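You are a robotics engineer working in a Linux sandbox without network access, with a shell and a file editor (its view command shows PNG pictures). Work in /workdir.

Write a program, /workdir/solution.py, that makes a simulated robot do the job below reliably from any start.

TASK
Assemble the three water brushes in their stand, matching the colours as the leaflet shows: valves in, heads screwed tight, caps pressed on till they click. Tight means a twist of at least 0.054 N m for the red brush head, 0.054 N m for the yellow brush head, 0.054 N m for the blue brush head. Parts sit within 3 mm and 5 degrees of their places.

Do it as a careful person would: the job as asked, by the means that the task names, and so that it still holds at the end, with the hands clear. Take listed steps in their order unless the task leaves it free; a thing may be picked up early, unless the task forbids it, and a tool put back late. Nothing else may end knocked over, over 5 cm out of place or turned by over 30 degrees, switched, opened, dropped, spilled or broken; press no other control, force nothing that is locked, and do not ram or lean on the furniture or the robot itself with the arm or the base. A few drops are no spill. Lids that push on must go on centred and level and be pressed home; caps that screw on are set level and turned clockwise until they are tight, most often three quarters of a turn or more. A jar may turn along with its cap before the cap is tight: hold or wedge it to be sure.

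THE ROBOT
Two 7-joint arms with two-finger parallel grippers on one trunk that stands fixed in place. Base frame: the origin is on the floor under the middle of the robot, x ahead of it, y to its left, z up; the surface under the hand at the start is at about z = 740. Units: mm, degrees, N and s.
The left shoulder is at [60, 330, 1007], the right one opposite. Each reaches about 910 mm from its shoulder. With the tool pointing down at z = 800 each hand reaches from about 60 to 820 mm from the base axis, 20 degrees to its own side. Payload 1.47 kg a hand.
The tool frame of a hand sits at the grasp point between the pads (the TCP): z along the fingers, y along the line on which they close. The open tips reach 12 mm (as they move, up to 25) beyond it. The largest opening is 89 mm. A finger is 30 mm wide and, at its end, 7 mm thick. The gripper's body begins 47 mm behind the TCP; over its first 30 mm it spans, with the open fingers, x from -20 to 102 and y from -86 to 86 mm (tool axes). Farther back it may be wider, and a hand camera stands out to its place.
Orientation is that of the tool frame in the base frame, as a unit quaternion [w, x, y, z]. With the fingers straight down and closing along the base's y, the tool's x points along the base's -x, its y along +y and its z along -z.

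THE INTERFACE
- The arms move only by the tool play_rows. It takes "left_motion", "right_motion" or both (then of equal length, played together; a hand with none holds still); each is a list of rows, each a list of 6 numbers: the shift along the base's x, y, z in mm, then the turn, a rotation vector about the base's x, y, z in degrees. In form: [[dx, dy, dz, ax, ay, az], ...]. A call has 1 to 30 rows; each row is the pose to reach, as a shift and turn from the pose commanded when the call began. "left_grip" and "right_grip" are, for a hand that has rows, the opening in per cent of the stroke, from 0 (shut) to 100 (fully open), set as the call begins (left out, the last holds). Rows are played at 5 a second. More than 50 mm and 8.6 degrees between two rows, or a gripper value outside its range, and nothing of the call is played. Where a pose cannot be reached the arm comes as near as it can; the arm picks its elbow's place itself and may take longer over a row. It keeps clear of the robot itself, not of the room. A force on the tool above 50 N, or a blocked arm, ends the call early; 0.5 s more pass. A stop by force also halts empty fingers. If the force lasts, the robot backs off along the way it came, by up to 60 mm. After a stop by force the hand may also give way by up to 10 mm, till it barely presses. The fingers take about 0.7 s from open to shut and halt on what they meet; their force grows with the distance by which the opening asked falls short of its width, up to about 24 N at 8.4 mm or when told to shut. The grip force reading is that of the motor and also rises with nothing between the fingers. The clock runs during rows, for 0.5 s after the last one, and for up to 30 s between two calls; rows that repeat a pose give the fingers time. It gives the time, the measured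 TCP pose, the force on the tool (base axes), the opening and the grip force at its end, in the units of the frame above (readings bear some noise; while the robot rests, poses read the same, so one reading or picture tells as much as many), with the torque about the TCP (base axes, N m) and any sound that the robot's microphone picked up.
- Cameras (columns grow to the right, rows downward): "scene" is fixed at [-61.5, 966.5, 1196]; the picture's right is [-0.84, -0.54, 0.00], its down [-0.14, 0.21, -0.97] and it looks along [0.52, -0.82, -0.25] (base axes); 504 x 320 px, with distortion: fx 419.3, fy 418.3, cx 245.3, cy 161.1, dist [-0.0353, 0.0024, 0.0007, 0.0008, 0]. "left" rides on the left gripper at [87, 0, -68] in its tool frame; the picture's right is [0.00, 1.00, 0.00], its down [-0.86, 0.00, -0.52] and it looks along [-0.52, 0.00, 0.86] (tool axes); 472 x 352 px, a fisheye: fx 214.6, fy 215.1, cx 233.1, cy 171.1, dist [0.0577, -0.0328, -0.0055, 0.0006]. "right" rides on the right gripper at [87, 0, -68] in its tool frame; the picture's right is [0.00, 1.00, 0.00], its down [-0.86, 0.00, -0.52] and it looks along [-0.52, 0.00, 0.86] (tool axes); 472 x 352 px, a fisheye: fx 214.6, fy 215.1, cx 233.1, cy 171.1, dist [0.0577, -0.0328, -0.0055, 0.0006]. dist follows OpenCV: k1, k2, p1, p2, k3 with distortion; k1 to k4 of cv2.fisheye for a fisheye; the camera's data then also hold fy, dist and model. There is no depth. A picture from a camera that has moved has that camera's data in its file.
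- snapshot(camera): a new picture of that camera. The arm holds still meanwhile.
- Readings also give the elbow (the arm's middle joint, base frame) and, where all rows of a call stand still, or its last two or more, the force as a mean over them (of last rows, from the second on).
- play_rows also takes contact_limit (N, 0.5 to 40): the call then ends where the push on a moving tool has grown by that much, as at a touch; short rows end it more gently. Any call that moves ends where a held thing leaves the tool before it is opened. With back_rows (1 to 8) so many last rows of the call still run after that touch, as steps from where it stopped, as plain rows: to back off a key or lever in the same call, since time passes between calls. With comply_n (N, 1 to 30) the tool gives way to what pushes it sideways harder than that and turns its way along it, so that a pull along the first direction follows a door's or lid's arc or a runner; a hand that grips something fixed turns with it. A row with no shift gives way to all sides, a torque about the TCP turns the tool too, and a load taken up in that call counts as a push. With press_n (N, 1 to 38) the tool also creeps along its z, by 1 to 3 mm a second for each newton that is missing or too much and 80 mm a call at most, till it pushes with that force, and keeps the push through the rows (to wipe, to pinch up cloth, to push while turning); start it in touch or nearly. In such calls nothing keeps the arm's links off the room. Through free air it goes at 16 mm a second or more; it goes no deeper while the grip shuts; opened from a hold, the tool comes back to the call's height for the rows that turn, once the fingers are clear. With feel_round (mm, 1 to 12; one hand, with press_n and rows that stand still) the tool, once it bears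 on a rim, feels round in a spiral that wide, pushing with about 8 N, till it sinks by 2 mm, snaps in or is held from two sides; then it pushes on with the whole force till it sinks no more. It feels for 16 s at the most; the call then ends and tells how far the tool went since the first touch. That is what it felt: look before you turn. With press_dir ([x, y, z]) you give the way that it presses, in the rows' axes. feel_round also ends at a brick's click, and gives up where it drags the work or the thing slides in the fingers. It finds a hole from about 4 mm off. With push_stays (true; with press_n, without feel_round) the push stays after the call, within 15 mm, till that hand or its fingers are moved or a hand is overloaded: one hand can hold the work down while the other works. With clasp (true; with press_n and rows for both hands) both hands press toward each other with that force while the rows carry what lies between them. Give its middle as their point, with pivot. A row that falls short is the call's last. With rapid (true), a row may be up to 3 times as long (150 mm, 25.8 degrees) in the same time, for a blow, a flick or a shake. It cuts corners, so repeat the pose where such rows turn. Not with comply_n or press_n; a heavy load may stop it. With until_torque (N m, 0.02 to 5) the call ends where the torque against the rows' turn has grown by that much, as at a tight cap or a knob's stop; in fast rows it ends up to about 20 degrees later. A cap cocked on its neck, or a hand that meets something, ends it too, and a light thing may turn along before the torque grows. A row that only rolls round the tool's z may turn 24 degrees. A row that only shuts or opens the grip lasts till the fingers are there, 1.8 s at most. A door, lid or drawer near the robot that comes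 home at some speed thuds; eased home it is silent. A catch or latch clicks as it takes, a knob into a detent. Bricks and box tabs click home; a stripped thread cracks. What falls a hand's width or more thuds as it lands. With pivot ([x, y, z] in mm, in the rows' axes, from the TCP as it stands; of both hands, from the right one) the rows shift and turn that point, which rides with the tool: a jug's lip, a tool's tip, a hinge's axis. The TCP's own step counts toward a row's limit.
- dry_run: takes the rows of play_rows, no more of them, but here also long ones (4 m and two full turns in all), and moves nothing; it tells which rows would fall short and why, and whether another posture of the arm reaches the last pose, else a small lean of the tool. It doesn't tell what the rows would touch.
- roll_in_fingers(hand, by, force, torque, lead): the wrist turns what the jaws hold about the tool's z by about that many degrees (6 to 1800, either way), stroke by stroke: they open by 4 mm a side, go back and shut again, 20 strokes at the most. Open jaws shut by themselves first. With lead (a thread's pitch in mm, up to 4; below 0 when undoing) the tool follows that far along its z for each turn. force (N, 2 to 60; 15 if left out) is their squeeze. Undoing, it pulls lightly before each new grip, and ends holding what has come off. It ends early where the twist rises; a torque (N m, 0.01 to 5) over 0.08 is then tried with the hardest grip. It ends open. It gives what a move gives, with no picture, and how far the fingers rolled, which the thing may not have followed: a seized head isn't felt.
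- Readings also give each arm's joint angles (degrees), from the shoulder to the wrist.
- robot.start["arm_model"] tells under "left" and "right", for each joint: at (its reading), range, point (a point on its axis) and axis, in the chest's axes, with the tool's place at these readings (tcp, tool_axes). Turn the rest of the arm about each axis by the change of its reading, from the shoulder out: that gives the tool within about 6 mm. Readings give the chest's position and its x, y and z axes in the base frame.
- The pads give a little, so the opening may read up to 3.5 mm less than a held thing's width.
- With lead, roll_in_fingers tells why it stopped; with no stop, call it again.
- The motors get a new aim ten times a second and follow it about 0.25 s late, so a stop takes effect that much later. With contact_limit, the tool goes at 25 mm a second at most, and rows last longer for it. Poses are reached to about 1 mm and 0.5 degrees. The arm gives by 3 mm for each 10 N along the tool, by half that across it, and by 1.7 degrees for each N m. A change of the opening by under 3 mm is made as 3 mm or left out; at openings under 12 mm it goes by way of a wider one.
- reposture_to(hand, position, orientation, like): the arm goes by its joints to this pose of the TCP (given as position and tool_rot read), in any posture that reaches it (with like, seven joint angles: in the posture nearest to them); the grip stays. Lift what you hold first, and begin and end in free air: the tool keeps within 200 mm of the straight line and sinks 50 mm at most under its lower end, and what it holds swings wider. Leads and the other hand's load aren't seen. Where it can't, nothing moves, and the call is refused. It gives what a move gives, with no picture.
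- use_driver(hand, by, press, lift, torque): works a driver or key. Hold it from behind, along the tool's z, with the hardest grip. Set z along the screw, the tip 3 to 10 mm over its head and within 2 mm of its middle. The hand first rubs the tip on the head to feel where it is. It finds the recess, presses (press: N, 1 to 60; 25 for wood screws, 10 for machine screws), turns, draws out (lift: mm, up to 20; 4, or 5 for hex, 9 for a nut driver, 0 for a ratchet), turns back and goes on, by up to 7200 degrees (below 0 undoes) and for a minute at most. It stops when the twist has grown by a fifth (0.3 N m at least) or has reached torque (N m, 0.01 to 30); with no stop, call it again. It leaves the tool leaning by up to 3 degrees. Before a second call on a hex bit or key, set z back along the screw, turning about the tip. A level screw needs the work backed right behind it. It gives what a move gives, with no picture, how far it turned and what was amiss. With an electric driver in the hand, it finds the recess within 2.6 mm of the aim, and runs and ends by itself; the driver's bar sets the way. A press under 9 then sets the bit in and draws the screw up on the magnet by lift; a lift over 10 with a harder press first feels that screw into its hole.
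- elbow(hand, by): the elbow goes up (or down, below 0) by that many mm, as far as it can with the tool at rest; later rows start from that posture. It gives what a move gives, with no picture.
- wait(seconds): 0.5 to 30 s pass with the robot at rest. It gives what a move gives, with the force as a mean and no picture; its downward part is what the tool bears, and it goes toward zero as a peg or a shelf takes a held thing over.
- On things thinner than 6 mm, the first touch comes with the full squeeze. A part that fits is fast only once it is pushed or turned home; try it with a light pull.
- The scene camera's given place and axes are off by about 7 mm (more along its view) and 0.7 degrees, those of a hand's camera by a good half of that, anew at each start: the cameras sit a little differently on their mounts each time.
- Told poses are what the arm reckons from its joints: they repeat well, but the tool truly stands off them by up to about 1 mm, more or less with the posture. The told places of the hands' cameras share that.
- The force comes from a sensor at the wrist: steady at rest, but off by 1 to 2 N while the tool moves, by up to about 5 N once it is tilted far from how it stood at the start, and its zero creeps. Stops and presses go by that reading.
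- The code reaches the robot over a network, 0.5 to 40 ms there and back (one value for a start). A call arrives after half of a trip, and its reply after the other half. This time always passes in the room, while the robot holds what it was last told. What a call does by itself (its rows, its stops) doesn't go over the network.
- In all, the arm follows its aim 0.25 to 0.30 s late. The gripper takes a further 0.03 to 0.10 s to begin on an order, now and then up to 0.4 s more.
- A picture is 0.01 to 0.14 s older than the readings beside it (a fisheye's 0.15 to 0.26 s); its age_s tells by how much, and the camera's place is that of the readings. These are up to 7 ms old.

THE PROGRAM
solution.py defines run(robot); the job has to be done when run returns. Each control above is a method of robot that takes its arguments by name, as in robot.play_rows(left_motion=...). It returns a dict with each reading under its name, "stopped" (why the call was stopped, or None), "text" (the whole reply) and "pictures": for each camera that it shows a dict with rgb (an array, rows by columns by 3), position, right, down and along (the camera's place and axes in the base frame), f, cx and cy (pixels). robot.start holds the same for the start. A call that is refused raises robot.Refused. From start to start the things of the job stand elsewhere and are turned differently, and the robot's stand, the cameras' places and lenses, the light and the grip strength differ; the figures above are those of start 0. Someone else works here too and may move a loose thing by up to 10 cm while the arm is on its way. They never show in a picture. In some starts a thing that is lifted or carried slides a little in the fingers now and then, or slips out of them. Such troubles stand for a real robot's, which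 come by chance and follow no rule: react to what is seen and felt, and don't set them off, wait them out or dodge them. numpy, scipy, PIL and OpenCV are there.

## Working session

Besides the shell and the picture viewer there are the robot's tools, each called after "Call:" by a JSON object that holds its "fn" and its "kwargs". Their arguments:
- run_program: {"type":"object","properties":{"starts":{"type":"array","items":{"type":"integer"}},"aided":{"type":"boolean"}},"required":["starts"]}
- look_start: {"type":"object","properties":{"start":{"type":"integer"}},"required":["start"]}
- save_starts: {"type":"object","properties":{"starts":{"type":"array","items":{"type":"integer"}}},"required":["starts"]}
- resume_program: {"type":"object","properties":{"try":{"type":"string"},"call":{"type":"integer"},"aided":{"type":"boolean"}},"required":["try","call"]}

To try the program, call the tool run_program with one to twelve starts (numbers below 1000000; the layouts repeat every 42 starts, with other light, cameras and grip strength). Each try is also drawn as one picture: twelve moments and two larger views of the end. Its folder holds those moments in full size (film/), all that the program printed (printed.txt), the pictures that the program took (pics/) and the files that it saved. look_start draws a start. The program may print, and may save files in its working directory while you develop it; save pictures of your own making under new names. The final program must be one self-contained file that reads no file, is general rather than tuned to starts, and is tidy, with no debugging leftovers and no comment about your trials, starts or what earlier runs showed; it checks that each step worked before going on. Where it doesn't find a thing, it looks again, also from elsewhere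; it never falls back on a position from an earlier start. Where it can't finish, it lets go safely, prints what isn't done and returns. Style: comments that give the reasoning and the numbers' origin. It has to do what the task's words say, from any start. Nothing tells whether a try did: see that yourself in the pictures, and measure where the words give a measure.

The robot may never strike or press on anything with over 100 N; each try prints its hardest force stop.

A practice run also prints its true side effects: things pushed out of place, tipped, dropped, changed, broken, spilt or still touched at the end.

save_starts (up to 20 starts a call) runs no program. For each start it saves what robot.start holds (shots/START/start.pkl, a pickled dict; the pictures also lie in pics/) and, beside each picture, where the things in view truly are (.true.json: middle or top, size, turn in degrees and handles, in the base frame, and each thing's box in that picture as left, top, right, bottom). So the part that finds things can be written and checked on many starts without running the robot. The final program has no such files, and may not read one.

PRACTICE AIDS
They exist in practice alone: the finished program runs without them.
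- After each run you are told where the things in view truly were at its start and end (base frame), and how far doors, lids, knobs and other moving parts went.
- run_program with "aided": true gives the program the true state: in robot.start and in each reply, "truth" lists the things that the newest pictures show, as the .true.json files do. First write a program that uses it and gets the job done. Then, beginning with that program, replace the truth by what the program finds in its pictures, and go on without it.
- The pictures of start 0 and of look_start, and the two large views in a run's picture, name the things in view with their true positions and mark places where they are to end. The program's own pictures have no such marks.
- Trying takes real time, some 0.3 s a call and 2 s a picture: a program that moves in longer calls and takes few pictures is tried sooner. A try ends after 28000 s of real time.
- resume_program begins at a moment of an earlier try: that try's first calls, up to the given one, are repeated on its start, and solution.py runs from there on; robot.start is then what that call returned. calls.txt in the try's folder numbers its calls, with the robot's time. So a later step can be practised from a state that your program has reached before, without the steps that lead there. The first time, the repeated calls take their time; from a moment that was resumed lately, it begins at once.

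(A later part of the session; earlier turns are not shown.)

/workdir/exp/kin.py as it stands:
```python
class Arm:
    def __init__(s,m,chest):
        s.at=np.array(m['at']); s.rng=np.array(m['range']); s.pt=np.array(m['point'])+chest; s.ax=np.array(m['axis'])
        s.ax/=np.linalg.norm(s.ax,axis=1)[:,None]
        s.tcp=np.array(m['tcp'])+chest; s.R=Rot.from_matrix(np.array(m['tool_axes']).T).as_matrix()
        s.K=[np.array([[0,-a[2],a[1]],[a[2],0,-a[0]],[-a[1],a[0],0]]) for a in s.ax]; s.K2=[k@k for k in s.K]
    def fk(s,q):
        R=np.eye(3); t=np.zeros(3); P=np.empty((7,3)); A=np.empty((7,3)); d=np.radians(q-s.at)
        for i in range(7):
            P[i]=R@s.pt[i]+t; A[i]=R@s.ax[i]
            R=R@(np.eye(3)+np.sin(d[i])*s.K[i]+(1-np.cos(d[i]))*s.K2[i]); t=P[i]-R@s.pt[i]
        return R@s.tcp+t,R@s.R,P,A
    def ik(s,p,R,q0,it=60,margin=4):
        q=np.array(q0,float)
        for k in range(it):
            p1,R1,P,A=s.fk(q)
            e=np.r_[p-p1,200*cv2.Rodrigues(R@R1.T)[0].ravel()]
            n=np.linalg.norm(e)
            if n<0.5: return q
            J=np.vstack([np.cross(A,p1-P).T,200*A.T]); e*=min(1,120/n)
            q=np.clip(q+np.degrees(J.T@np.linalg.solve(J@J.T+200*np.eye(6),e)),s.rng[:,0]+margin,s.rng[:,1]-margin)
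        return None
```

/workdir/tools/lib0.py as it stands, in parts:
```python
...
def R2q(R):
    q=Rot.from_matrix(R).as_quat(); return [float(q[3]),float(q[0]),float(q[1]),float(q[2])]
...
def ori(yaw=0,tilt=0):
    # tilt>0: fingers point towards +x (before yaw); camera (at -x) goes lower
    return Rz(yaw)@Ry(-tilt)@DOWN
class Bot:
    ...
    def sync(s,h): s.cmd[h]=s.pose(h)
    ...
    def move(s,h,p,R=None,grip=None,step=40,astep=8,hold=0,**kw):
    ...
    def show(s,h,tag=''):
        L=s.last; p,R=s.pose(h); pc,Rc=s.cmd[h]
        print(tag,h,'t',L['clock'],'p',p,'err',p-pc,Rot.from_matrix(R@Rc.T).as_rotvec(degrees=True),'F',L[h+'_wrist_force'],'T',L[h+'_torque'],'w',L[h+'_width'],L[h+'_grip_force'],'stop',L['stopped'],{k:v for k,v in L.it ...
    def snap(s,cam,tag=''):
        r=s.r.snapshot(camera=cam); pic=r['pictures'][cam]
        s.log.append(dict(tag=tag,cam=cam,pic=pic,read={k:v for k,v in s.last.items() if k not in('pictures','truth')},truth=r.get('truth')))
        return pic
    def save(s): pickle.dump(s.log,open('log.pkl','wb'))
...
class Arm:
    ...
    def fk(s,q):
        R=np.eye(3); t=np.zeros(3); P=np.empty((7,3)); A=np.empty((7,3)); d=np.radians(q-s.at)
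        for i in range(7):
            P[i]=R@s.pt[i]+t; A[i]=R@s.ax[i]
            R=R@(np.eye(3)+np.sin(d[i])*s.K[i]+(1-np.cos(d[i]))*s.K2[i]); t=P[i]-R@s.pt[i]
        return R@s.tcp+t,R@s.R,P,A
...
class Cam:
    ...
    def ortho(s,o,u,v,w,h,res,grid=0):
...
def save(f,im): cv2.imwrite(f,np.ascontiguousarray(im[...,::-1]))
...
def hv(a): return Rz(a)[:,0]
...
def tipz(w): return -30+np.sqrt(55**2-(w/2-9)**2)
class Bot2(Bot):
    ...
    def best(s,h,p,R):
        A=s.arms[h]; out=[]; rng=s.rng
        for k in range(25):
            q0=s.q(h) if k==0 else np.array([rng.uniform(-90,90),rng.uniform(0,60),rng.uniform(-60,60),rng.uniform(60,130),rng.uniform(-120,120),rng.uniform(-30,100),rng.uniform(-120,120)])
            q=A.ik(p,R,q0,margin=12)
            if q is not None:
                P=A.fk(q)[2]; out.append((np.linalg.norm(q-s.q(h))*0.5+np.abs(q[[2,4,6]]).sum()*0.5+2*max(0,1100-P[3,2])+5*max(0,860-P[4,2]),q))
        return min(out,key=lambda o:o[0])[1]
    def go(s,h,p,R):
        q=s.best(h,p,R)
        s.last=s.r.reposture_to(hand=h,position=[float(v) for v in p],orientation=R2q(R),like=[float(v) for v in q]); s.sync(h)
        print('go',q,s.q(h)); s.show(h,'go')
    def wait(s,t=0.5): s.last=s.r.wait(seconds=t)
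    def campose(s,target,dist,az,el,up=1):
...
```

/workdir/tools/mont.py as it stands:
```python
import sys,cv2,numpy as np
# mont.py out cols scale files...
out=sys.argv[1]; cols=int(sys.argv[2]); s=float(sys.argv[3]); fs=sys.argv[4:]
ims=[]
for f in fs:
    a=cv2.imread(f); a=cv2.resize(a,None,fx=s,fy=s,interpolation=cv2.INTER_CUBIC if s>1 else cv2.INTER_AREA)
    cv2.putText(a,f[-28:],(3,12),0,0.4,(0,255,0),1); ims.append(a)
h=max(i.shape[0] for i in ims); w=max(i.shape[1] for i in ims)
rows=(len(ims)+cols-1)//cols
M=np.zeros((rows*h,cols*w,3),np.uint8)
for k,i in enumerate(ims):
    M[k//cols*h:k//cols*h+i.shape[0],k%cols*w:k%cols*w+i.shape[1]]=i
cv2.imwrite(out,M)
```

Call:
{"fn": "resume_program", "kwargs": {"try": "006_start42", "call": 10, "aided": true}}

```text
start 42: the program ran to its end; ended at 32 s after 13 calls; force stops 0; side effects: pen blue barrel is still touched; picture: runs/007_start42/film.png
truly, at the start (base frame, mm): water brush stand middle [542.0, -48.0, 758.0], turned 104.0 degrees; red water brush barrel middle [566.0, 134.0, 768.0], turned -97.0 degrees; flow valve middle [674.0, 92.0, 760.0], turned -151.0 degrees; yellow water brush barrel middle [581.0, 257.0, 768.0], turned -97.0 degrees; flow valve middle [705.0, 276.0, 760.0], turned -31.0 degrees; blue water brush barrel middle [573.0, 195.0, 768.0], turned -97.0 degrees; flow valve middle [599.0, 286.0, 760.0], turned 6.0 degrees; red brush head middle [792.0, -296.0, 750.0], turned 172.0 degrees; red brush cap middle [767.0, -206.0, 750.0], turned 8.0 degrees; yellow brush head middle [622.0, -375.0, 759.0], turned -170.0 degrees; yellow brush cap middle [757.0, -360.0, 750.0], turned 3.0 degrees; blue brush head middle [540.0, -208.0, 758.0], turned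 -10.0 degrees; blue brush cap middle [636.0, -252.0, 759.0], turned 88.0 degrees; water brush parts board middle [602.0, 192.0, 751.0], turned -97.0 degrees; water brush parts board middle [635.0, -280.0, 748.0], turned -90.0 degrees
truly, at the end (base frame, mm): water brush stand middle [542.0, -48.0, 758.0], turned 104.0 degrees; red water brush barrel middle [566.0, 134.0, 768.0], turned -97.0 degrees; flow valve middle [674.0, 92.0, 760.0], turned -151.0 degrees; yellow water brush barrel middle [581.0, 257.0, 768.0], turned -97.0 degrees; flow valve middle [705.0, 276.0, 760.0], turned -31.0 degrees; blue water brush barrel middle [523.0, 5.0, 799.0], turned -75.0 degrees; flow valve middle [599.0, 286.0, 760.0], turned 6.0 degrees; red brush head middle [792.0, -296.0, 750.0], turned 172.0 degrees; red brush cap middle [767.0, -206.0, 750.0], turned 8.0 degrees; yellow brush head middle [623.0, -375.0, 758.0], turned -170.0 degrees; yellow brush cap middle [757.0, -360.0, 750.0], turned 3.0 degrees; blue brush head middle [540.0, -208.0, 758.0], turned -10.0 degrees; water brush parts board middle [635.0, -280.0, 748.0], turned -90.0 degrees; water brush parts board middle [602.0, 192.0, 751.0], turned -97.0 degrees; water brush leaflet middle [875.0, -50.0, 873.0], turned -90.0 degrees
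[ 57.68  42.04   7.55 106.58  87.58 -70.73 -34.  ]
over left t 17.6 p [506.6   0.5 914.7] err [ 0.58 -0.24  0.28] [-0.45 -0.03  0.27] F [0.1, 0.4, 0.0] T [-0.02, 0.02, -0.05] w 19.9 27.0 stop None {}
[ 57.4  15.9  -2.  125.9 -92.7  61.3 139.4]
go [  -1.34   59.42   -3.57   89.3    79.82  106.62 -149.7 ] [  -1.8   58.5   -2.2   88.4   76.7  105.6 -149.3]
go right t 21.5 p [ 555.3 -110.2  824.5] err [0. 0. 0.] [0. 0. 0.] F [-0.3, -0.1, -0.3] T [0.01, 0.05, -0.13] w 88.8 0.0 stop stopped (right hand): the arm was blocked (hand on something outside); the commanded pose is now the measured one {}
above left t 22.9 p [506.1   0.5 859.4] err [ 0.08 -0.24 -0.02] [-0.45 -0.03  0.27] F [0.1, -0.2, 0.0] T [0.0, 0.02, 0.03] w 19.9 26.5 stop None {}
touch left t 24.3 p [506.2   0.5 853.9] err [0. 0. 0.] [0. 0. 0.] F [-0.2, 0.0, 0.7] T [0.01, 0.02, 0.02] w 19.9 26.8 stop stopped in row 5 (left hand): the force on the tool changed by as much as was asked; the commanded pose now lies on the row's line, as far along as the tool got {}
feel left t 32.3 p [500.3  -1.6 825.6] err [0. 0. 0.] [0. 0. 0.] F [-0.3, 0.3, 1.0] T [0.03, -0.01, 0.04] w 19.9 26.8 stop stopped in row 3 (left hand): it sank and bears again, or is held from two sides; the commanded pose is now the measured one {}
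clock: 32.3
left_position: [500.3, -1.6, 825.6]
left_tool_rot: [-0.08, 0.807, 0.1, 0.577]
left_wrist_force: [-0.3, 0.3, 1.0]
left_mean force: [-0.76, 0.69, 6.51]
left_torque: [0.03, -0.01, 0.04]
left_width: 19.9
left_grip_force: 26.8
left_joint angles: [58.1, 29.6, -1.0, 122.9, -96.6, 64.8, 150.2]
left_elbow: [161.0, 168.9, 1235.9]
right_position: [555.1, -110.2, 824.6]
right_tool_rot: [0.583, -0.404, -0.549, -0.442]
right_wrist_force: [-0.2, -0.3, -0.2]
right_mean force: [-0.25, -0.24, -0.21]
right_torque: [-0.02, 0.05, -0.14]
right_width: 88.8
right_grip_force: 0.0
right_joint angles: [-1.8, 58.4, -2.3, 88.5, 76.6, 105.5, -149.2]
right_elbow: [337.1, -341.1, 1116.0]
left joints allow a turn about the tool's z of: [320.0, -20.0]
the left tool went since the first touch: [-6.0, -1.9, -28.3]
chest position: [0.0, -0.1, 1006.8]
chest axes: [[1.0, 0.0, 0.0], [0.0, 1.0, 0.0], [0.0, 0.0, 1.0]]
stops so far: 1
stopped in row 3 (left hand): it sank and bears again, or is held from two sides; the commanded pose is now the measured one
```

```bash
cd /workdir; P=runs/007_start42/pics; ls $P; python3 tools/mont.py v/a.png 3 1.2 runs/006_start42/pics/009_left.png $(ls $P/*.png | tail -7) runs/007_start42/film/$(ls runs/007_start42/film | tail -1); ls runs/007_start42/film
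```

```text
017_left.json
017_left.png
019_right.json
019_right.png
022_left.json
022_left.png
023_right.json
023_right.png
025_right.json
025_right.png
028_right.json
028_right.png
029_left.json
029_left.png
00_0s.png
01_5s.png
02_5s.png
03_11s.png
04_11s.png
05_18s.png
06_18s.png
07_23s.png
08_23s.png
09_32s.png
10_32s.png
11_32s.png[ WARN:0@0.037] global loadsave.cpp:275 findDecoder imread_('runs/006_start42/pics/009_left.png'): can't open/read file: check file path/integrity
Traceback (most recent call last):
  File "/workdir/tools/mont.py", line 6, in <module>
    a=cv2.imread(f); a=cv2.resize(a,None,fx=s,fy=s,interpolation=cv2.INTER_CUBIC if s>1 else cv2.INTER_AREA)
                       ~~~~~~~~~~^^^^^^^^^^^^^^^^^^^^^^^^^^^^^^^^^^^^^^^^^^^^^^^^^^^^^^^^^^^^^^^^^^^^^^^^^^^
cv2.error: OpenCV(4.12.0) /io/opencv/modules/imgproc/src/resize.cpp:4208: error: (-215:Assertion failed) !ssize.empty() in function 'resize'
```

View /workdir/v/a.png

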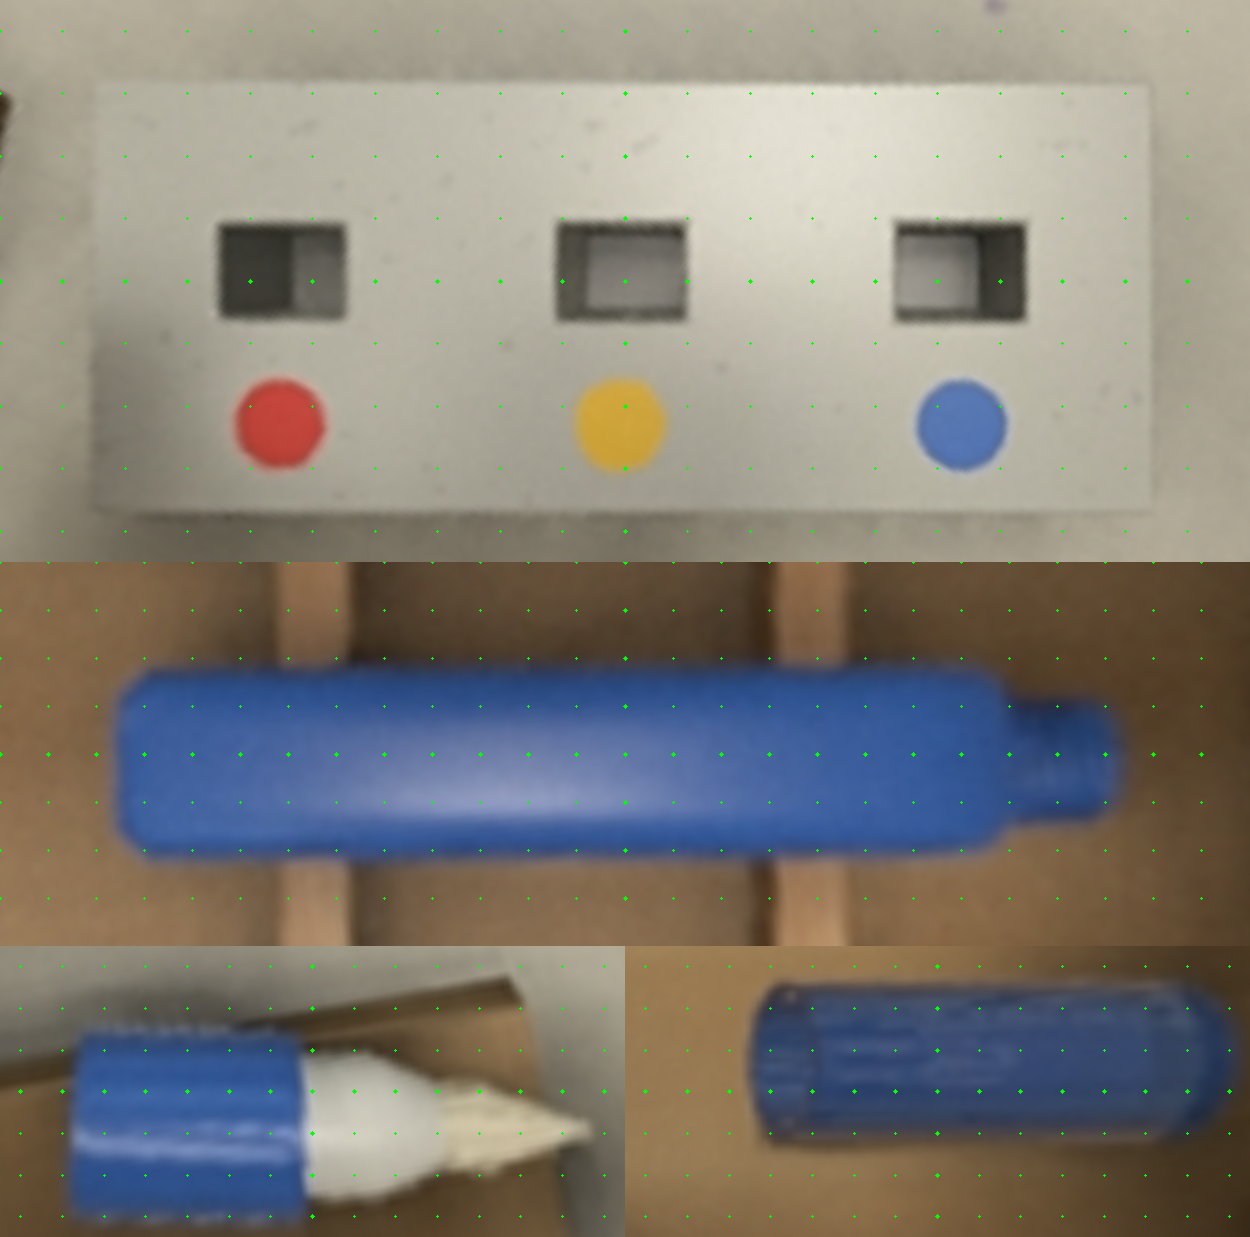

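```bash
cd /workdir; P=runs/007_start42/pics; python3 tools/mont.py v/a.png 3 1.15 $P/017_left.png $P/022_left.png $P/029_left.png $P/023_right.png $P/028_right.png runs/007_start42/film/11_32s.png
```

```text
(no output)
```

View /workdir/v/a.png

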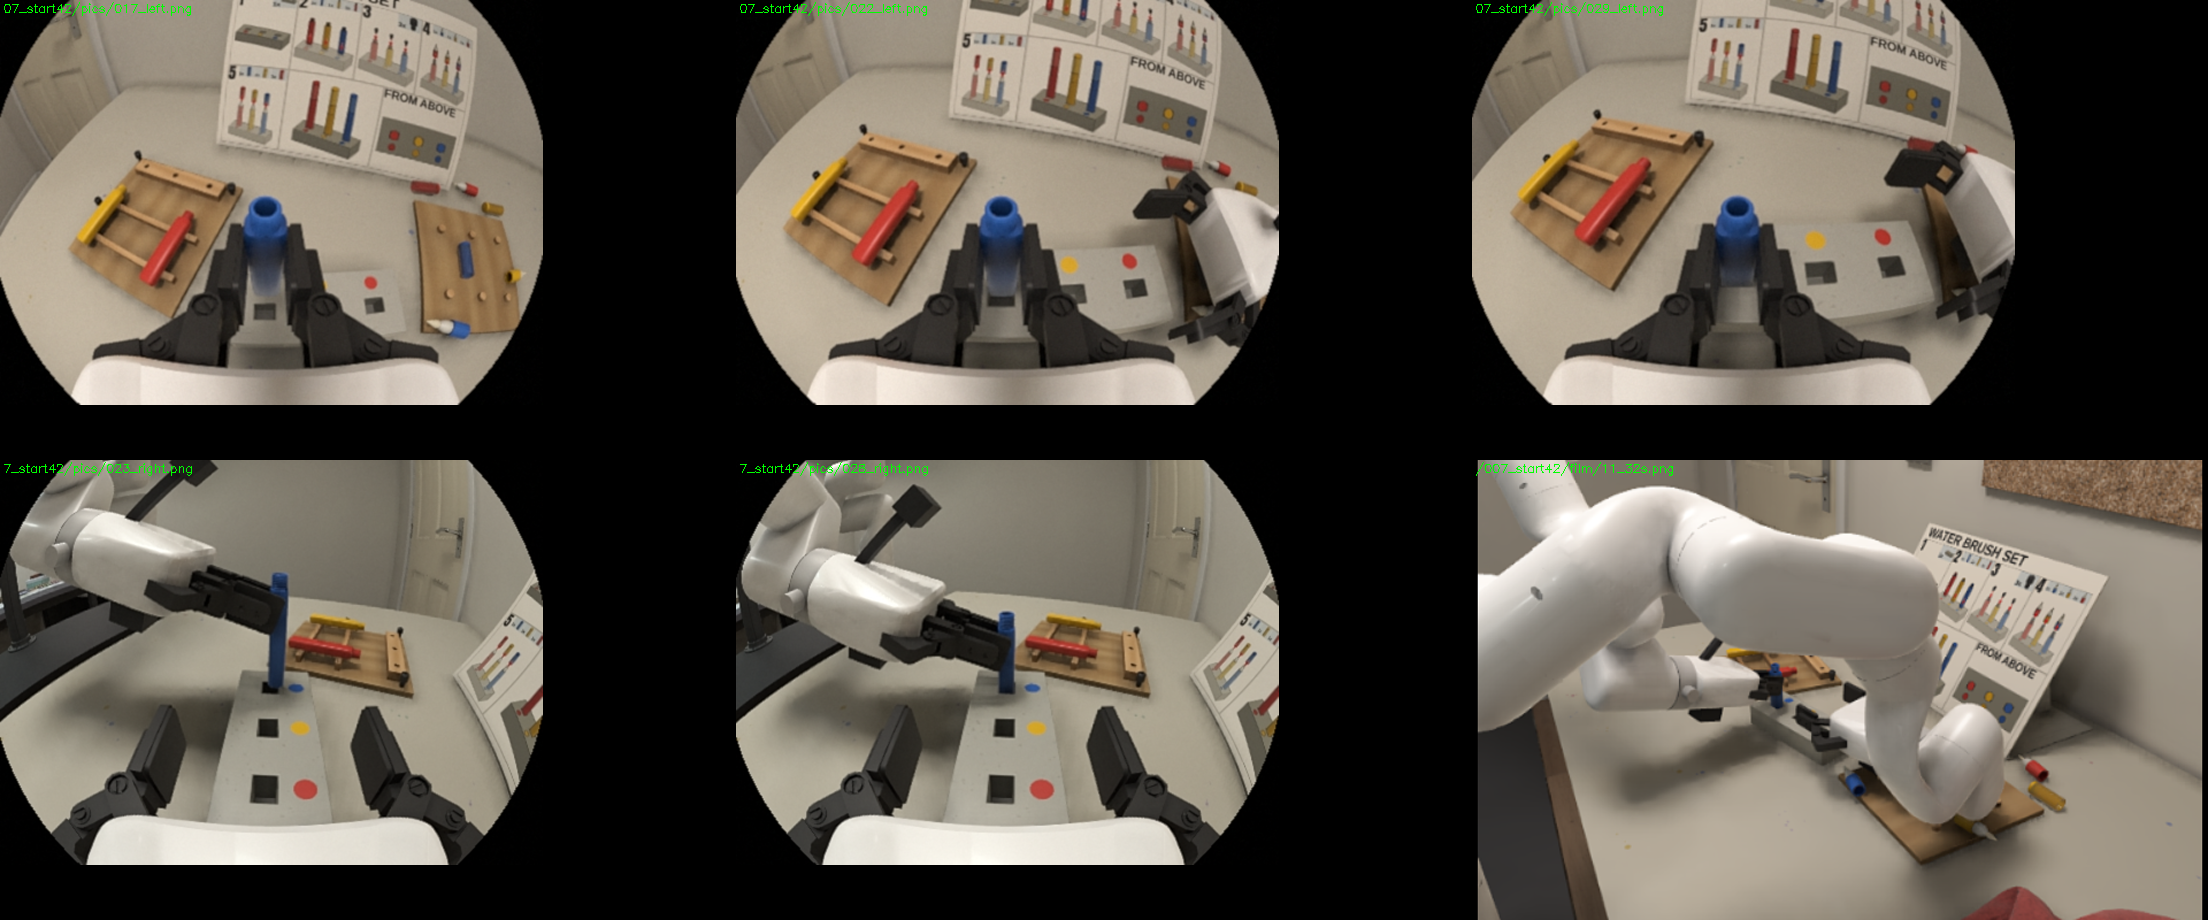

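```bash
cd /workdir; cat >> exp/more.py <<'E'
def tr(b,*keys):
    r=b.r.snapshot(camera='scene')
    for t in r['truth']:
        if any(k in t['name'] for k in keys): print('   ',{k:v for k,v in t.items() if k not in('box','size')})
E
cat exp/base.py exp/kin.py exp/cam.py exp/more.py > tools/lib0.py
cp tools/lib0.py solution.py; cat >> solution.py <<'E'
def run(robot):
    b=Bot2(robot); h='left'
    b.move('right',b.cmd['right'][0]+[0,-30,150])
    p,R=b.cmd[h]
    b.move(h,p,R,hold=2,press_n=25,press_dir=[0,0,-1]); b.show(h,'press'); print(b.last['text'][-200:])
    b.move(h,b.cmd[h][0],R,grip=50,hold=2); b.move(h,p-R[:,2]*50+Z*30,R); b.move(h,b.cmd[h][0]+Z*80,R)
    b.go('right',[450,-350,1000],ori(180))
    v=np.array([674,92,760.]); R=ori(180-7)
    b.go(h,v+Z*150,R)
    b.move(h,v+[-10,0,45],R,grip=35); b.snap(h,'pre')
    b.move(h,v+Z*(25+1),R,step=10,contact_limit=6); b.show(h,'down'); b.snap(h,'down')
    b.move(h,b.cmd[h][0],R,grip=0,hold=3); b.show(h,'shut')
    b.move(h,v+Z*170,R); b.show(h,'up'); b.snap(h,'held')
    n=np.array([523,5,850.])
    b.move(h,n+Z*100,ori(194)); b.snap(h,'over')
    p=n+Z*(100-26)
    b.go('right',*b.campose(p,130,70,-5)); b.wait(); b.snap('right','valve')
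    b.move(h,n+Z*(26+11+4)); b.snap('right','valve2'); b.snap(h,'above')
    r=b.move(h,n+Z*20,step=2,contact_limit=3); b.show(h,'touch'); b.snap('right','touch')
    r=b.move(h,b.cmd[h][0],hold=2,press_n=8,feel_round=3); b.show(h,'feel'); print(r['text'][-400:]); b.snap('right','feel'); b.snap(h,'feel')
    tr(b,'valve','blue water')
    r=b.move(h,b.cmd[h][0],hold=5,press_n=20); b.show(h,'press'); print(r['text'][-200:]); b.snap('right','press')
    b.move(h,b.cmd[h][0],grip=35,hold=2); b.move(h,b.cmd[h][0]+Z*40); b.snap('right','free'); b.snap(h,'free')
    tr(b,'valve','blue water')
    b.save()
E
tail -3 runs/007_start42/calls.txt
```

```text
21 32.3 s play_rows
22 32.3 s snapshot
23 32.4 s snapshot
```

Call:
{"fn": "resume_program", "kwargs": {"try": "007_start42", "call": 21, "aided": true}}

```text
start 42: the program crashed; ended at 54 s after 17 calls; force stops 0; side effects: pen valve0 is still touched; picture: runs/008_start42/film.png
truly, at the start (base frame, mm): water brush stand middle [542.0, -48.0, 758.0], turned 104.0 degrees; red water brush barrel middle [566.0, 134.0, 768.0], turned -97.0 degrees; flow valve middle [674.0, 92.0, 760.0], turned -151.0 degrees; yellow water brush barrel middle [581.0, 257.0, 768.0], turned -97.0 degrees; flow valve middle [705.0, 276.0, 760.0], turned -31.0 degrees; blue water brush barrel middle [573.0, 195.0, 768.0], turned -97.0 degrees; flow valve middle [599.0, 286.0, 760.0], turned 6.0 degrees; red brush head middle [792.0, -296.0, 750.0], turned 172.0 degrees; red brush cap middle [767.0, -206.0, 750.0], turned 8.0 degrees; yellow brush head middle [622.0, -375.0, 759.0], turned -170.0 degrees; yellow brush cap middle [757.0, -360.0, 750.0], turned 3.0 degrees; blue brush head middle [540.0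, -208.0, 758.0], turned -10.0 degrees; blue brush cap middle [636.0, -252.0, 759.0], turned 88.0 degrees; water brush parts board middle [602.0, 192.0, 751.0], turned -97.0 degrees; water brush parts board middle [635.0, -280.0, 748.0], turned -90.0 degrees
truly, at the end (base frame, mm): water brush stand middle [542.0, -48.0, 758.0], turned 104.0 degrees; red water brush barrel middle [568.0, 129.0, 768.0], turned -99.0 degrees; flow valve middle [523.0, 4.0, 922.0], turned -134.0 degrees; yellow water brush barrel middle [588.0, 251.0, 768.0], turned -100.0 degrees; flow valve middle [729.0, 222.0, 746.0], turned -125.0 degrees; blue water brush barrel middle [524.0, 6.0, 799.0], turned -75.0 degrees; flow valve middle [606.0, 281.0, 760.0], turned 4.0 degrees; red brush head middle [792.0, -296.0, 750.0], turned 172.0 degrees; red brush cap middle [767.0, -206.0, 750.0], turned 8.0 degrees; yellow brush head middle [623.0, -375.0, 758.0], turned -170.0 degrees; yellow brush cap middle [757.0, -360.0, 750.0], turned 3.0 degrees; blue brush head middle [540.0, -208.0, 758.0], turned -10.0 degrees; blue brush cap middle [636.0, -252.0, 759.0], turned 88.0 degrees; water brush parts board middle [606.0, 188.0, 751.0], turned -98.0 degrees; water brush parts board middle [635.0, -280.0, 748.0], turned -90.0 degrees; red painting shirt middle [562.0, -587.0, 762.0], its own corners (two of the hem, then the upper outer ends) [[542.0, -629.0, 741.0], [577.0, -594.0, 762.0], [496.0, -671.0, 743.0], [637.0, -619.0, 741.0]], the middle of its top edge [484.0, -487.0, 744.0], 24% lying open
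press left t 34.8 p [502.2  -1.8 824.4] err [0. 0. 0.] [0. 0. 0.] F [-6.8, 5.6, 24.5] T [0.37, -0.18, 0.16] w 19.9 27.1 stop None {}
1202.1]
left joints allow a turn about the tool's z of: [320.0, -20.0]
chest position: [-0.5, 0.0, 1006.8]
chest axes: [[1.0, 0.0, 0.0006], [0.0, 1.0, -0.0001], [-0.0006, 0.0001, 1.0]]
stops so far: 1
go [ -6.15 -16.4    2.9  128.3    0.89  68.09  -3.69] [ -6.3 -16.3   3.1 128.3   0.9  68.   -3.4]
go right t 42.4 p [ 450.2 -349.5  999.6] err [0. 0. 0.] [0. 0. 0.] F [-0.1, -0.2, -0.2] T [0.02, -0.02, -0.01] w 88.8 0.0 stop None {}
go [19.66 41.19  2.41 67.49 -1.68 71.28 15.  ] [19.4 41.5  2.7 66.9 -1.8 71.7 14.8]
go left t 45.7 p [674.5  92.8 909.9] err [0. 0. 0.] [0. 0. 0.] F [-0.6, 0.1, -0.2] T [-0.01, -0.08, 0.0] w 43.9 0.1 stop None {}
down left t 48.3 p [673.3  91.1 787.8] err [-0.7 -0.9  1.8] [-0.23  0.01  0.35] F [-1.5, -0.3, 3.1] T [0.09, 0.04, 0.03] w 30.7 0.1 stop None {}
shut left t 50.1 p [674.5  91.5 787.9] err [ 0.5 -0.5  1.9] [-0.13 -0.22  0.46] F [0.1, 0.4, 3.6] T [0.05, -0.03, -0.01] w 12.5 27.6 stop None {}
up left t 51.6 p [673.2  91.3 930.7] err [-0.8 -0.7  0.7] [-0.11  0.01  0.35] F [-0.3, -0.2, 0.1] T [0.02, -0.06, 0.01] w 12.5 27.3 stop None {}
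Traceback (most recent call last):
  File "solution.py", line 152, in run
    b.go('right',*b.campose(p,130,70,-5)); b.wait(); b.snap('right','valve')
    ~~~~^^^^^^^^^^^^^^^^^^^^^^^^^^^^^^^^^
  File "solution.py", line 121, in go
    s.last=s.r.reposture_to(hand=h,position=[float(v) for v in p],orientation=R2q(R),like=[float(v) for v in q]); s.sync(h)
           ~~~~~~~~~~~~~~~~^^^^^^^^^^^^^^^^^^^^^^^^^^^^^^^^^^^^^^^^^^^^^^^^^^^^^^^^^^^^^^^^^^^^^^^^^^^^^^^^^^^^^
Refused: it found no way there; nothing moved
```

```bash
cd /workdir; R=runs/008_start42; ls $R/film $R/pics | tr '\n' ' '; tail -18 $R/calls.txt | tr '\n' ';'; python3 tools/mont.py v/a.png 4 0.7 $(ls $R/film/*.png | tail -8)
```

```text
runs/008_start42/film: 00_11s.png 01_18s.png 02_18s.png 03_23s.png 04_32s.png 05_32s.png 06_38s.png 07_38s.png 08_46s.png 09_52s.png 10_52s.png 11_54s.png  runs/008_start42/pics: 040_left.json 040_left.png 042_left.json 042_left.png 046_left.json 046_left.png 048_left.json 048_left.png 20 24.3 s snapshot;21 32.3 s play_rows;22 33.7 s play_rows;23 34.8 s play_rows;24 36.8 s play_rows;25 37.9 s play_rows;26 38.9 s play_rows;27 42.4 s reposture_to;28 45.7 s reposture_to;29 46.9 s play_rows;30 46.9 s snapshot;31 48.3 s play_rows;32 48.3 s snapshot;33 50.1 s play_rows;34 51.6 s play_rows;35 51.6 s snapshot;36 53.3 s play_rows;37 53.3 s snapshot;
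```

View /workdir/v/a.png

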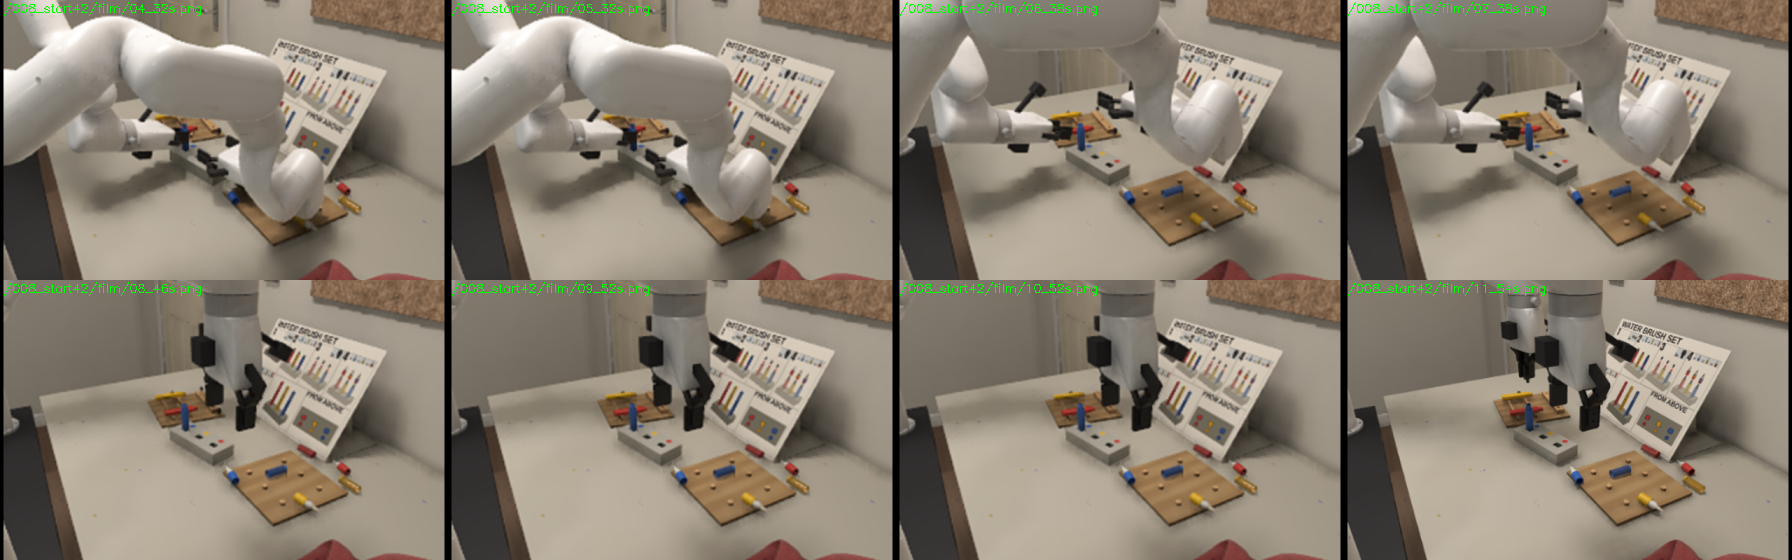

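```bash
cd /workdir
cp tools/lib0.py solution.py; cat >> solution.py <<'E'
def run(robot):
    b=Bot2(robot); h='left'
    n=np.array([524,6,850.])
    p=n+Z*(100-26)
    pr,Rr=b.campose(p,175,70,5)
    b.go('right',pr-hv(70)*120+Z*20,Rr); b.move('right',pr,Rr); b.wait(); b.snap('right','valve')
    b.move(h,n+Z*(26+11+6)); b.snap('right','valve2'); b.snap(h,'above')
    r=b.move(h,n+Z*20,step=2,contact_limit=3); b.show(h,'touch'); b.snap('right','touch')
    r=b.move(h,b.cmd[h][0],hold=2,press_n=8,feel_round=3); b.show(h,'feel'); print(r['text'][-400:]); b.snap('right','feel'); b.snap(h,'feel')
    tr(b,'valve','blue water')
    r=b.move(h,b.cmd[h][0],hold=5,press_n=20); b.show(h,'press'); print(r['text'][-200:]); b.snap('right','press')
    b.move(h,b.cmd[h][0],grip=35,hold=2); b.move(h,b.cmd[h][0]+Z*40); b.snap('right','free'); b.snap(h,'free')
    tr(b,'valve','blue water')
    b.save()
E
```

```text
(no output)
```

Call:
{"fn": "resume_program", "kwargs": {"try": "008_start42", "call": 36, "aided": true}}

```text
start 42: the program crashed; ended at 54 s after 1 calls; force stops 0; side effects: pen valve0 is still touched; picture: runs/009_start42/film.png
truly, at the start (base frame, mm): water brush stand middle [542.0, -48.0, 758.0], turned 104.0 degrees; red water brush barrel middle [566.0, 134.0, 768.0], turned -97.0 degrees; flow valve middle [674.0, 92.0, 760.0], turned -151.0 degrees; yellow water brush barrel middle [581.0, 257.0, 768.0], turned -97.0 degrees; flow valve middle [705.0, 276.0, 760.0], turned -31.0 degrees; blue water brush barrel middle [573.0, 195.0, 768.0], turned -97.0 degrees; flow valve middle [599.0, 286.0, 760.0], turned 6.0 degrees; red brush head middle [792.0, -296.0, 750.0], turned 172.0 degrees; red brush cap middle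 [767.0, -206.0, 750.0], turned 8.0 degrees; yellow brush head middle [622.0, -375.0, 759.0], turned -170.0 degrees; yellow brush cap middle [757.0, -360.0, 750.0], turned 3.0 degrees; blue brush head middle [540.0, -208.0, 758.0], turned -10.0 degrees; blue brush cap middle [636.0, -252.0, 759.0], turned 88.0 degrees; water brush parts board middle [602.0, 192.0, 751.0], turned -97.0 degrees; water brush parts board middle [635.0, -280.0, 748.0], turned -90.0 degrees
truly, at the end (base frame, mm): water brush stand middle [542.0, -48.0, 758.0], turned 104.0 degrees; red water brush barrel middle [568.0, 129.0, 768.0], turned -99.0 degrees; flow valve middle [524.0, 4.0, 922.0], turned -134.0 degrees; yellow water brush barrel middle [588.0, 251.0, 768.0], turned -100.0 degrees; flow valve middle [729.0, 222.0, 746.0], turned -125.0 degrees; blue water brush barrel middle [524.0, 6.0, 799.0], turned -75.0 degrees; flow valve middle [606.0, 281.0, 760.0], turned 4.0 degrees; red brush head middle [792.0, -296.0, 750.0], turned 172.0 degrees; red brush cap middle [767.0, -206.0, 750.0], turned 8.0 degrees; yellow brush head middle [623.0, -375.0, 758.0], turned -170.0 degrees; yellow brush cap middle [757.0, -360.0, 750.0], turned 3.0 degrees; blue brush head middle [540.0, -208.0, 758.0], turned -10.0 degrees; blue brush cap middle [636.0, -252.0, 759.0], turned 88.0 degrees; water brush parts board middle [606.0, 188.0, 751.0], turned -98.0 degrees; water brush parts board middle [635.0, -280.0, 748.0], turned -90.0 degrees; red painting shirt middle [562.0, -587.0, 762.0], its own corners (two of the hem, then the upper outer ends) [[542.0, -629.0, 741.0], [577.0, -594.0, 762.0], [496.0, -671.0, 743.0], [637.0, -619.0, 741.0]], the middle of its top edge [484.0, -487.0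, 744.0], 24% lying open
Traceback (most recent call last):
  File "solution.py", line 141, in run
    b.go('right',pr-hv(70)*120+Z*20,Rr); b.move('right',pr,Rr); b.wait(); b.snap('right','valve')
    ~~~~^^^^^^^^^^^^^^^^^^^^^^^^^^^^^^^
  File "solution.py", line 121, in go
    s.last=s.r.reposture_to(hand=h,position=[float(v) for v in p],orientation=R2q(R),like=[float(v) for v in q]); s.sync(h)
           ~~~~~~~~~~~~~~~~^^^^^^^^^^^^^^^^^^^^^^^^^^^^^^^^^^^^^^^^^^^^^^^^^^^^^^^^^^^^^^^^^^^^^^^^^^^^^^^^^^^^^
Refused: it found no way there; nothing moved
```

```bash
cd /workdir; python3 - <<'E'
s=open('exp/more.py').read()
old=s[s.index("    def go(s,h,p,R):"):s.index("    def wait(s,t=0.5)")]
new='''    def hop(s,h,q,p=None,R=None,d=0):
        if p is None: p,R=s.arms[h].fk(q)[:2]
        try:
            s.last=s.r.reposture_to(hand=h,position=[float(v) for v in p],orientation=R2q(R),like=[float(v) for v in q]); s.sync(h)
        except s.r.Refused as e:
            q0=s.q(h); P=np.array([s.arms[h].fk(q0+(q-q0)*t)[0] for t in np.linspace(0,1,7)])
            print('refused',d,q0,q,P.round().tolist())
            if d>=2: raise
            s.hop(h,(q0+q)/2,d=d+1); s.hop(h,q,p,R,d+1)
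    def go(s,h,p,R):
        q=s.best(h,p,R); s.hop(h,q,p,R); s.show(h,'go')
'''
open('exp/more.py','w').write(s.replace(old,new))
t=open('solution.py').read(); open('/tmp/run.py','w').write(t[t.index('def run(robot)'):])
E
cat exp/base.py exp/kin.py exp/cam.py exp/more.py > tools/lib0.py; cat tools/lib0.py /tmp/run.py > solution.py
```

```text
(no output)
```

Call:
{"fn": "resume_program", "kwargs": {"try": "008_start42", "call": 36, "aided": true}}

```text
start 42: the program ran to its end; ended at 77 s after 24 calls; force stops 0; side effects: none; picture: runs/010_start42/film.png
truly, at the start (base frame, mm): water brush stand middle [542.0, -48.0, 758.0], turned 104.0 degrees; red water brush barrel middle [566.0, 134.0, 768.0], turned -97.0 degrees; flow valve middle [674.0, 92.0, 760.0], turned -151.0 degrees; yellow water brush barrel middle [581.0, 257.0, 768.0], turned -97.0 degrees; flow valve middle [705.0, 276.0, 760.0], turned -31.0 degrees; blue water brush barrel middle [573.0, 195.0, 768.0], turned -97.0 degrees; flow valve middle [599.0, 286.0, 760.0], turned 6.0 degrees; red brush head middle [792.0, -296.0, 750.0], turned 172.0 degrees; red brush cap middle [767.0, -206.0, 750.0], turned 8.0 degrees; yellow brush head middle [622.0, -375.0, 759.0], turned -170.0 degrees; yellow brush cap middle [757.0, -360.0, 750.0], turned 3.0 degrees; blue brush head middle [540.0, -208.0, 758.0], turned -10.0 degrees; blue brush cap middle [636.0, -252.0, 759.0], turned 88.0 degrees; water brush parts board middle [602.0, 192.0, 751.0], turned -97.0 degrees; water brush parts board middle [635.0, -280.0, 748.0], turned -90.0 degrees
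truly, at the end (base frame, mm): water brush stand middle [542.0, -48.0, 758.0], turned 104.0 degrees; red water brush barrel middle [568.0, 129.0, 768.0], turned -99.0 degrees; flow valve middle [524.0, 6.0, 851.0], turned -134.0 degrees; yellow water brush barrel middle [588.0, 251.0, 768.0], turned -100.0 degrees; flow valve middle [729.0, 222.0, 746.0], turned -125.0 degrees; blue water brush barrel middle [524.0, 6.0, 799.0], turned -76.0 degrees; flow valve middle [606.0, 281.0, 760.0], turned 4.0 degrees; red brush head middle [792.0, -296.0, 750.0], turned 172.0 degrees; red brush cap middle [767.0, -206.0, 750.0], turned 8.0 degrees; yellow brush head middle [623.0, -375.0, 758.0], turned -170.0 degrees; yellow brush cap middle [757.0, -360.0, 750.0], turned 3.0 degrees; blue brush head middle [540.0, -208.0, 758.0], turned -10.0 degrees; blue brush cap middle [636.0, -252.0, 759.0], turned 88.0 degrees; water brush parts board middle [606.0, 188.0, 751.0], turned -98.0 degrees; water brush parts board middle [635.0, -280.0, 748.0], turned -90.0 degrees; water brush leaflet middle [875.0, -50.0, 873.0], turned -90.0 degrees
0, 928.0], [353.0, -122.0, 933.0], [376.0, -118.0, 933.0], [402.0, -124.0, 928.0], [426.0, -137.0, 920.0], [445.0, -156.0, 914.0], [457.0, -177.0, 911.0]]
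go right t 59.5 p [ 457.3 -176.7  910.5] err [0. 0. 0.] [0. 0. 0.] F [-0.3, 0.2, 0.1] T [-0.05, 0.08, -0.14] w 88.8 0.1 stop None {}
touch left t 64.6 p [524.5   5.4 888.5] err [0. 0. 0.] [0. 0. 0.] F [-0.3, -0.2, 0.7] T [0.03, -0.05, 0.01] w 12.5 26.7 stop stopped in row 6 (left hand): the force on the tool changed by as much as was asked; the commanded pose now lies on the row's line, as far along as the tool got {}
feel left t 72.4 p [523.2   7.5 878.2] err [0. 0. 0.] [0. 0. 0.] F [-0.4, -0.4, 0.8] T [0.04, -0.04, 0.0] w 12.0 27.4 stop stopped in row 3 (left hand): it sank and bears again, or is held from two sides; the commanded pose is now the measured one {}
ight_elbow: [274.0, -198.0, 1165.9]
left joints allow a turn about the tool's z of: [260.0, -160.0]
the left tool went since the first touch: [-1.7, 3.4, -9.9]
chest position: [0.0, -0.1, 1006.8]
chest axes: [[1.0, 0.0, 0.0], [0.0, 1.0, 0.0], [0.0, 0.0, 1.0]]
stops so far: 1
stopped in row 3 (left hand): it sank and bears again, or is held from two sides; the commanded pose is now the measured one
    {'name': 'flow valve', 'centre': [524.0, 7.0, 851.0], 'yaw': -133.0, 'tilt': 1, 'foot_top_z': [840.0, 862.0]}
    {'name': 'flow valve', 'centre': [729.0, 222.0, 746.0], 'yaw': -125.0, 'tilt': 90, 'foot_top_z': [738.0, 754.0]}
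    {'name': 'blue water brush barrel', 'centre': [524.0, 6.0, 799.0], 'yaw': -75.0, 'tilt': 1, 'foot_top_z': [748.0, 850.0]}
    {'name': 'flow valve', 'centre': [606.0, 281.0, 760.0], 'yaw': 4.0, 'tilt': 0, 'foot_top_z': [749.0, 771.0]}
press left t 74.2 p [527.4   4.6 877.2] err [0. 0. 0.] [0. 0. 0.] F [-2.0, 0.1, 18.8] T [0.14, 0.0, 0.0] w 12.0 27.1 stop None {}
8.0, 1165.9]
left joints allow a turn about the tool's z of: [260.0, -160.0]
chest position: [-0.3, -0.1, 1006.8]
chest axes: [[1.0, 0.0, 0.0004], [0.0, 1.0, 0.0], [-0.0004, 0.0, 1.0]]
stops so far: 1
    {'name': 'flow valve', 'centre': [524.0, 6.0, 851.0], 'yaw': -134.0, 'tilt': 0, 'foot_top_z': [840.0, 862.0]}
    {'name': 'flow valve', 'centre': [729.0, 222.0, 746.0], 'yaw': -125.0, 'tilt': 90, 'foot_top_z': [738.0, 754.0]}
    {'name': 'blue water brush barrel', 'centre': [524.0, 6.0, 799.0], 'yaw': -76.0, 'tilt': 0, 'foot_top_z': [748.0, 850.0]}
    {'name': 'flow valve', 'centre': [606.0, 281.0, 760.0], 'yaw': 4.0, 'tilt': 0, 'foot_top_z': [749.0, 771.0]}
```

```bash
cd /workdir; R=runs/010_start42; grep refused $R/printed.txt; ls $R/pics/*.png | tr '\n' ' '; cat > /tmp/t.py <<'E'
import sys; sys.path.insert(0,'tools')
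from lib0 import *
L=pickle.load(open('runs/010_start42/log.pkl','rb'))
D={l['tag']+l['cam'][0]:Cam(l['pic']) for l in L}
print(D.keys())
u=hv(-20)
ims=[D[k].ortho([524,6,z],u,-Z,40,60,0.12,5) for k,z in (('valver',930),('valve2r',865),('touchr',865),('freer',855))]
row=np.hstack(ims)
b=np.hstack([D['valver'].rgb,D['abovel'].rgb,D['freel'].rgb]); b=cv2.resize(b,(row.shape[1],int(352*row.shape[1]/b.shape[1])))
save('v/a.png',np.vstack([row,b]))
E
python3 /tmp/t.py
```

```text
refused 0 [ -6.3 -16.3   3.1 128.3   0.9  68.1  -3.5] [  35.53   53.23  -45.84  142.31  124.21  149.49 -163.  ] [[450.0, -350.0, 999.0], [379.0, -268.0, 925.0], [333.0, -189.0, 914.0], [336.0, -135.0, 929.0], [376.0, -118.0, 933.0], [426.0, -137.0, 921.0], [457.0, -177.0, 911.0]]
refused 1 [ 14.5  18.6 -21.3 135.2  62.5 108.9 -83.2] [  35.53   53.23  -45.84  142.31  124.21  149.49 -163.  ] [[336.0, -135.0, 928.0], [353.0, -122.0, 933.0], [376.0, -118.0, 933.0], [402.0, -124.0, 928.0], [426.0, -137.0, 920.0], [445.0, -156.0, 914.0], [457.0, -177.0, 911.0]]
runs/010_start42/pics/059_right.png runs/010_start42/pics/061_right.png runs/010_start42/pics/062_left.png runs/010_start42/pics/065_right.png runs/010_start42/pics/068_right.png runs/010_start42/pics/069_left.png runs/010_start42/pics/070_scene.png runs/010_start42/pics/072_right.png runs/010_start42/pics/075_right.png runs/010_start42/pics/076_left.png runs/010_start42/pics/077_scene.png dict_keys(['valver', 'valve2r', 'abovel', 'touchr', 'feelr', 'feell', 'pressr', 'freer', 'freel'])
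```

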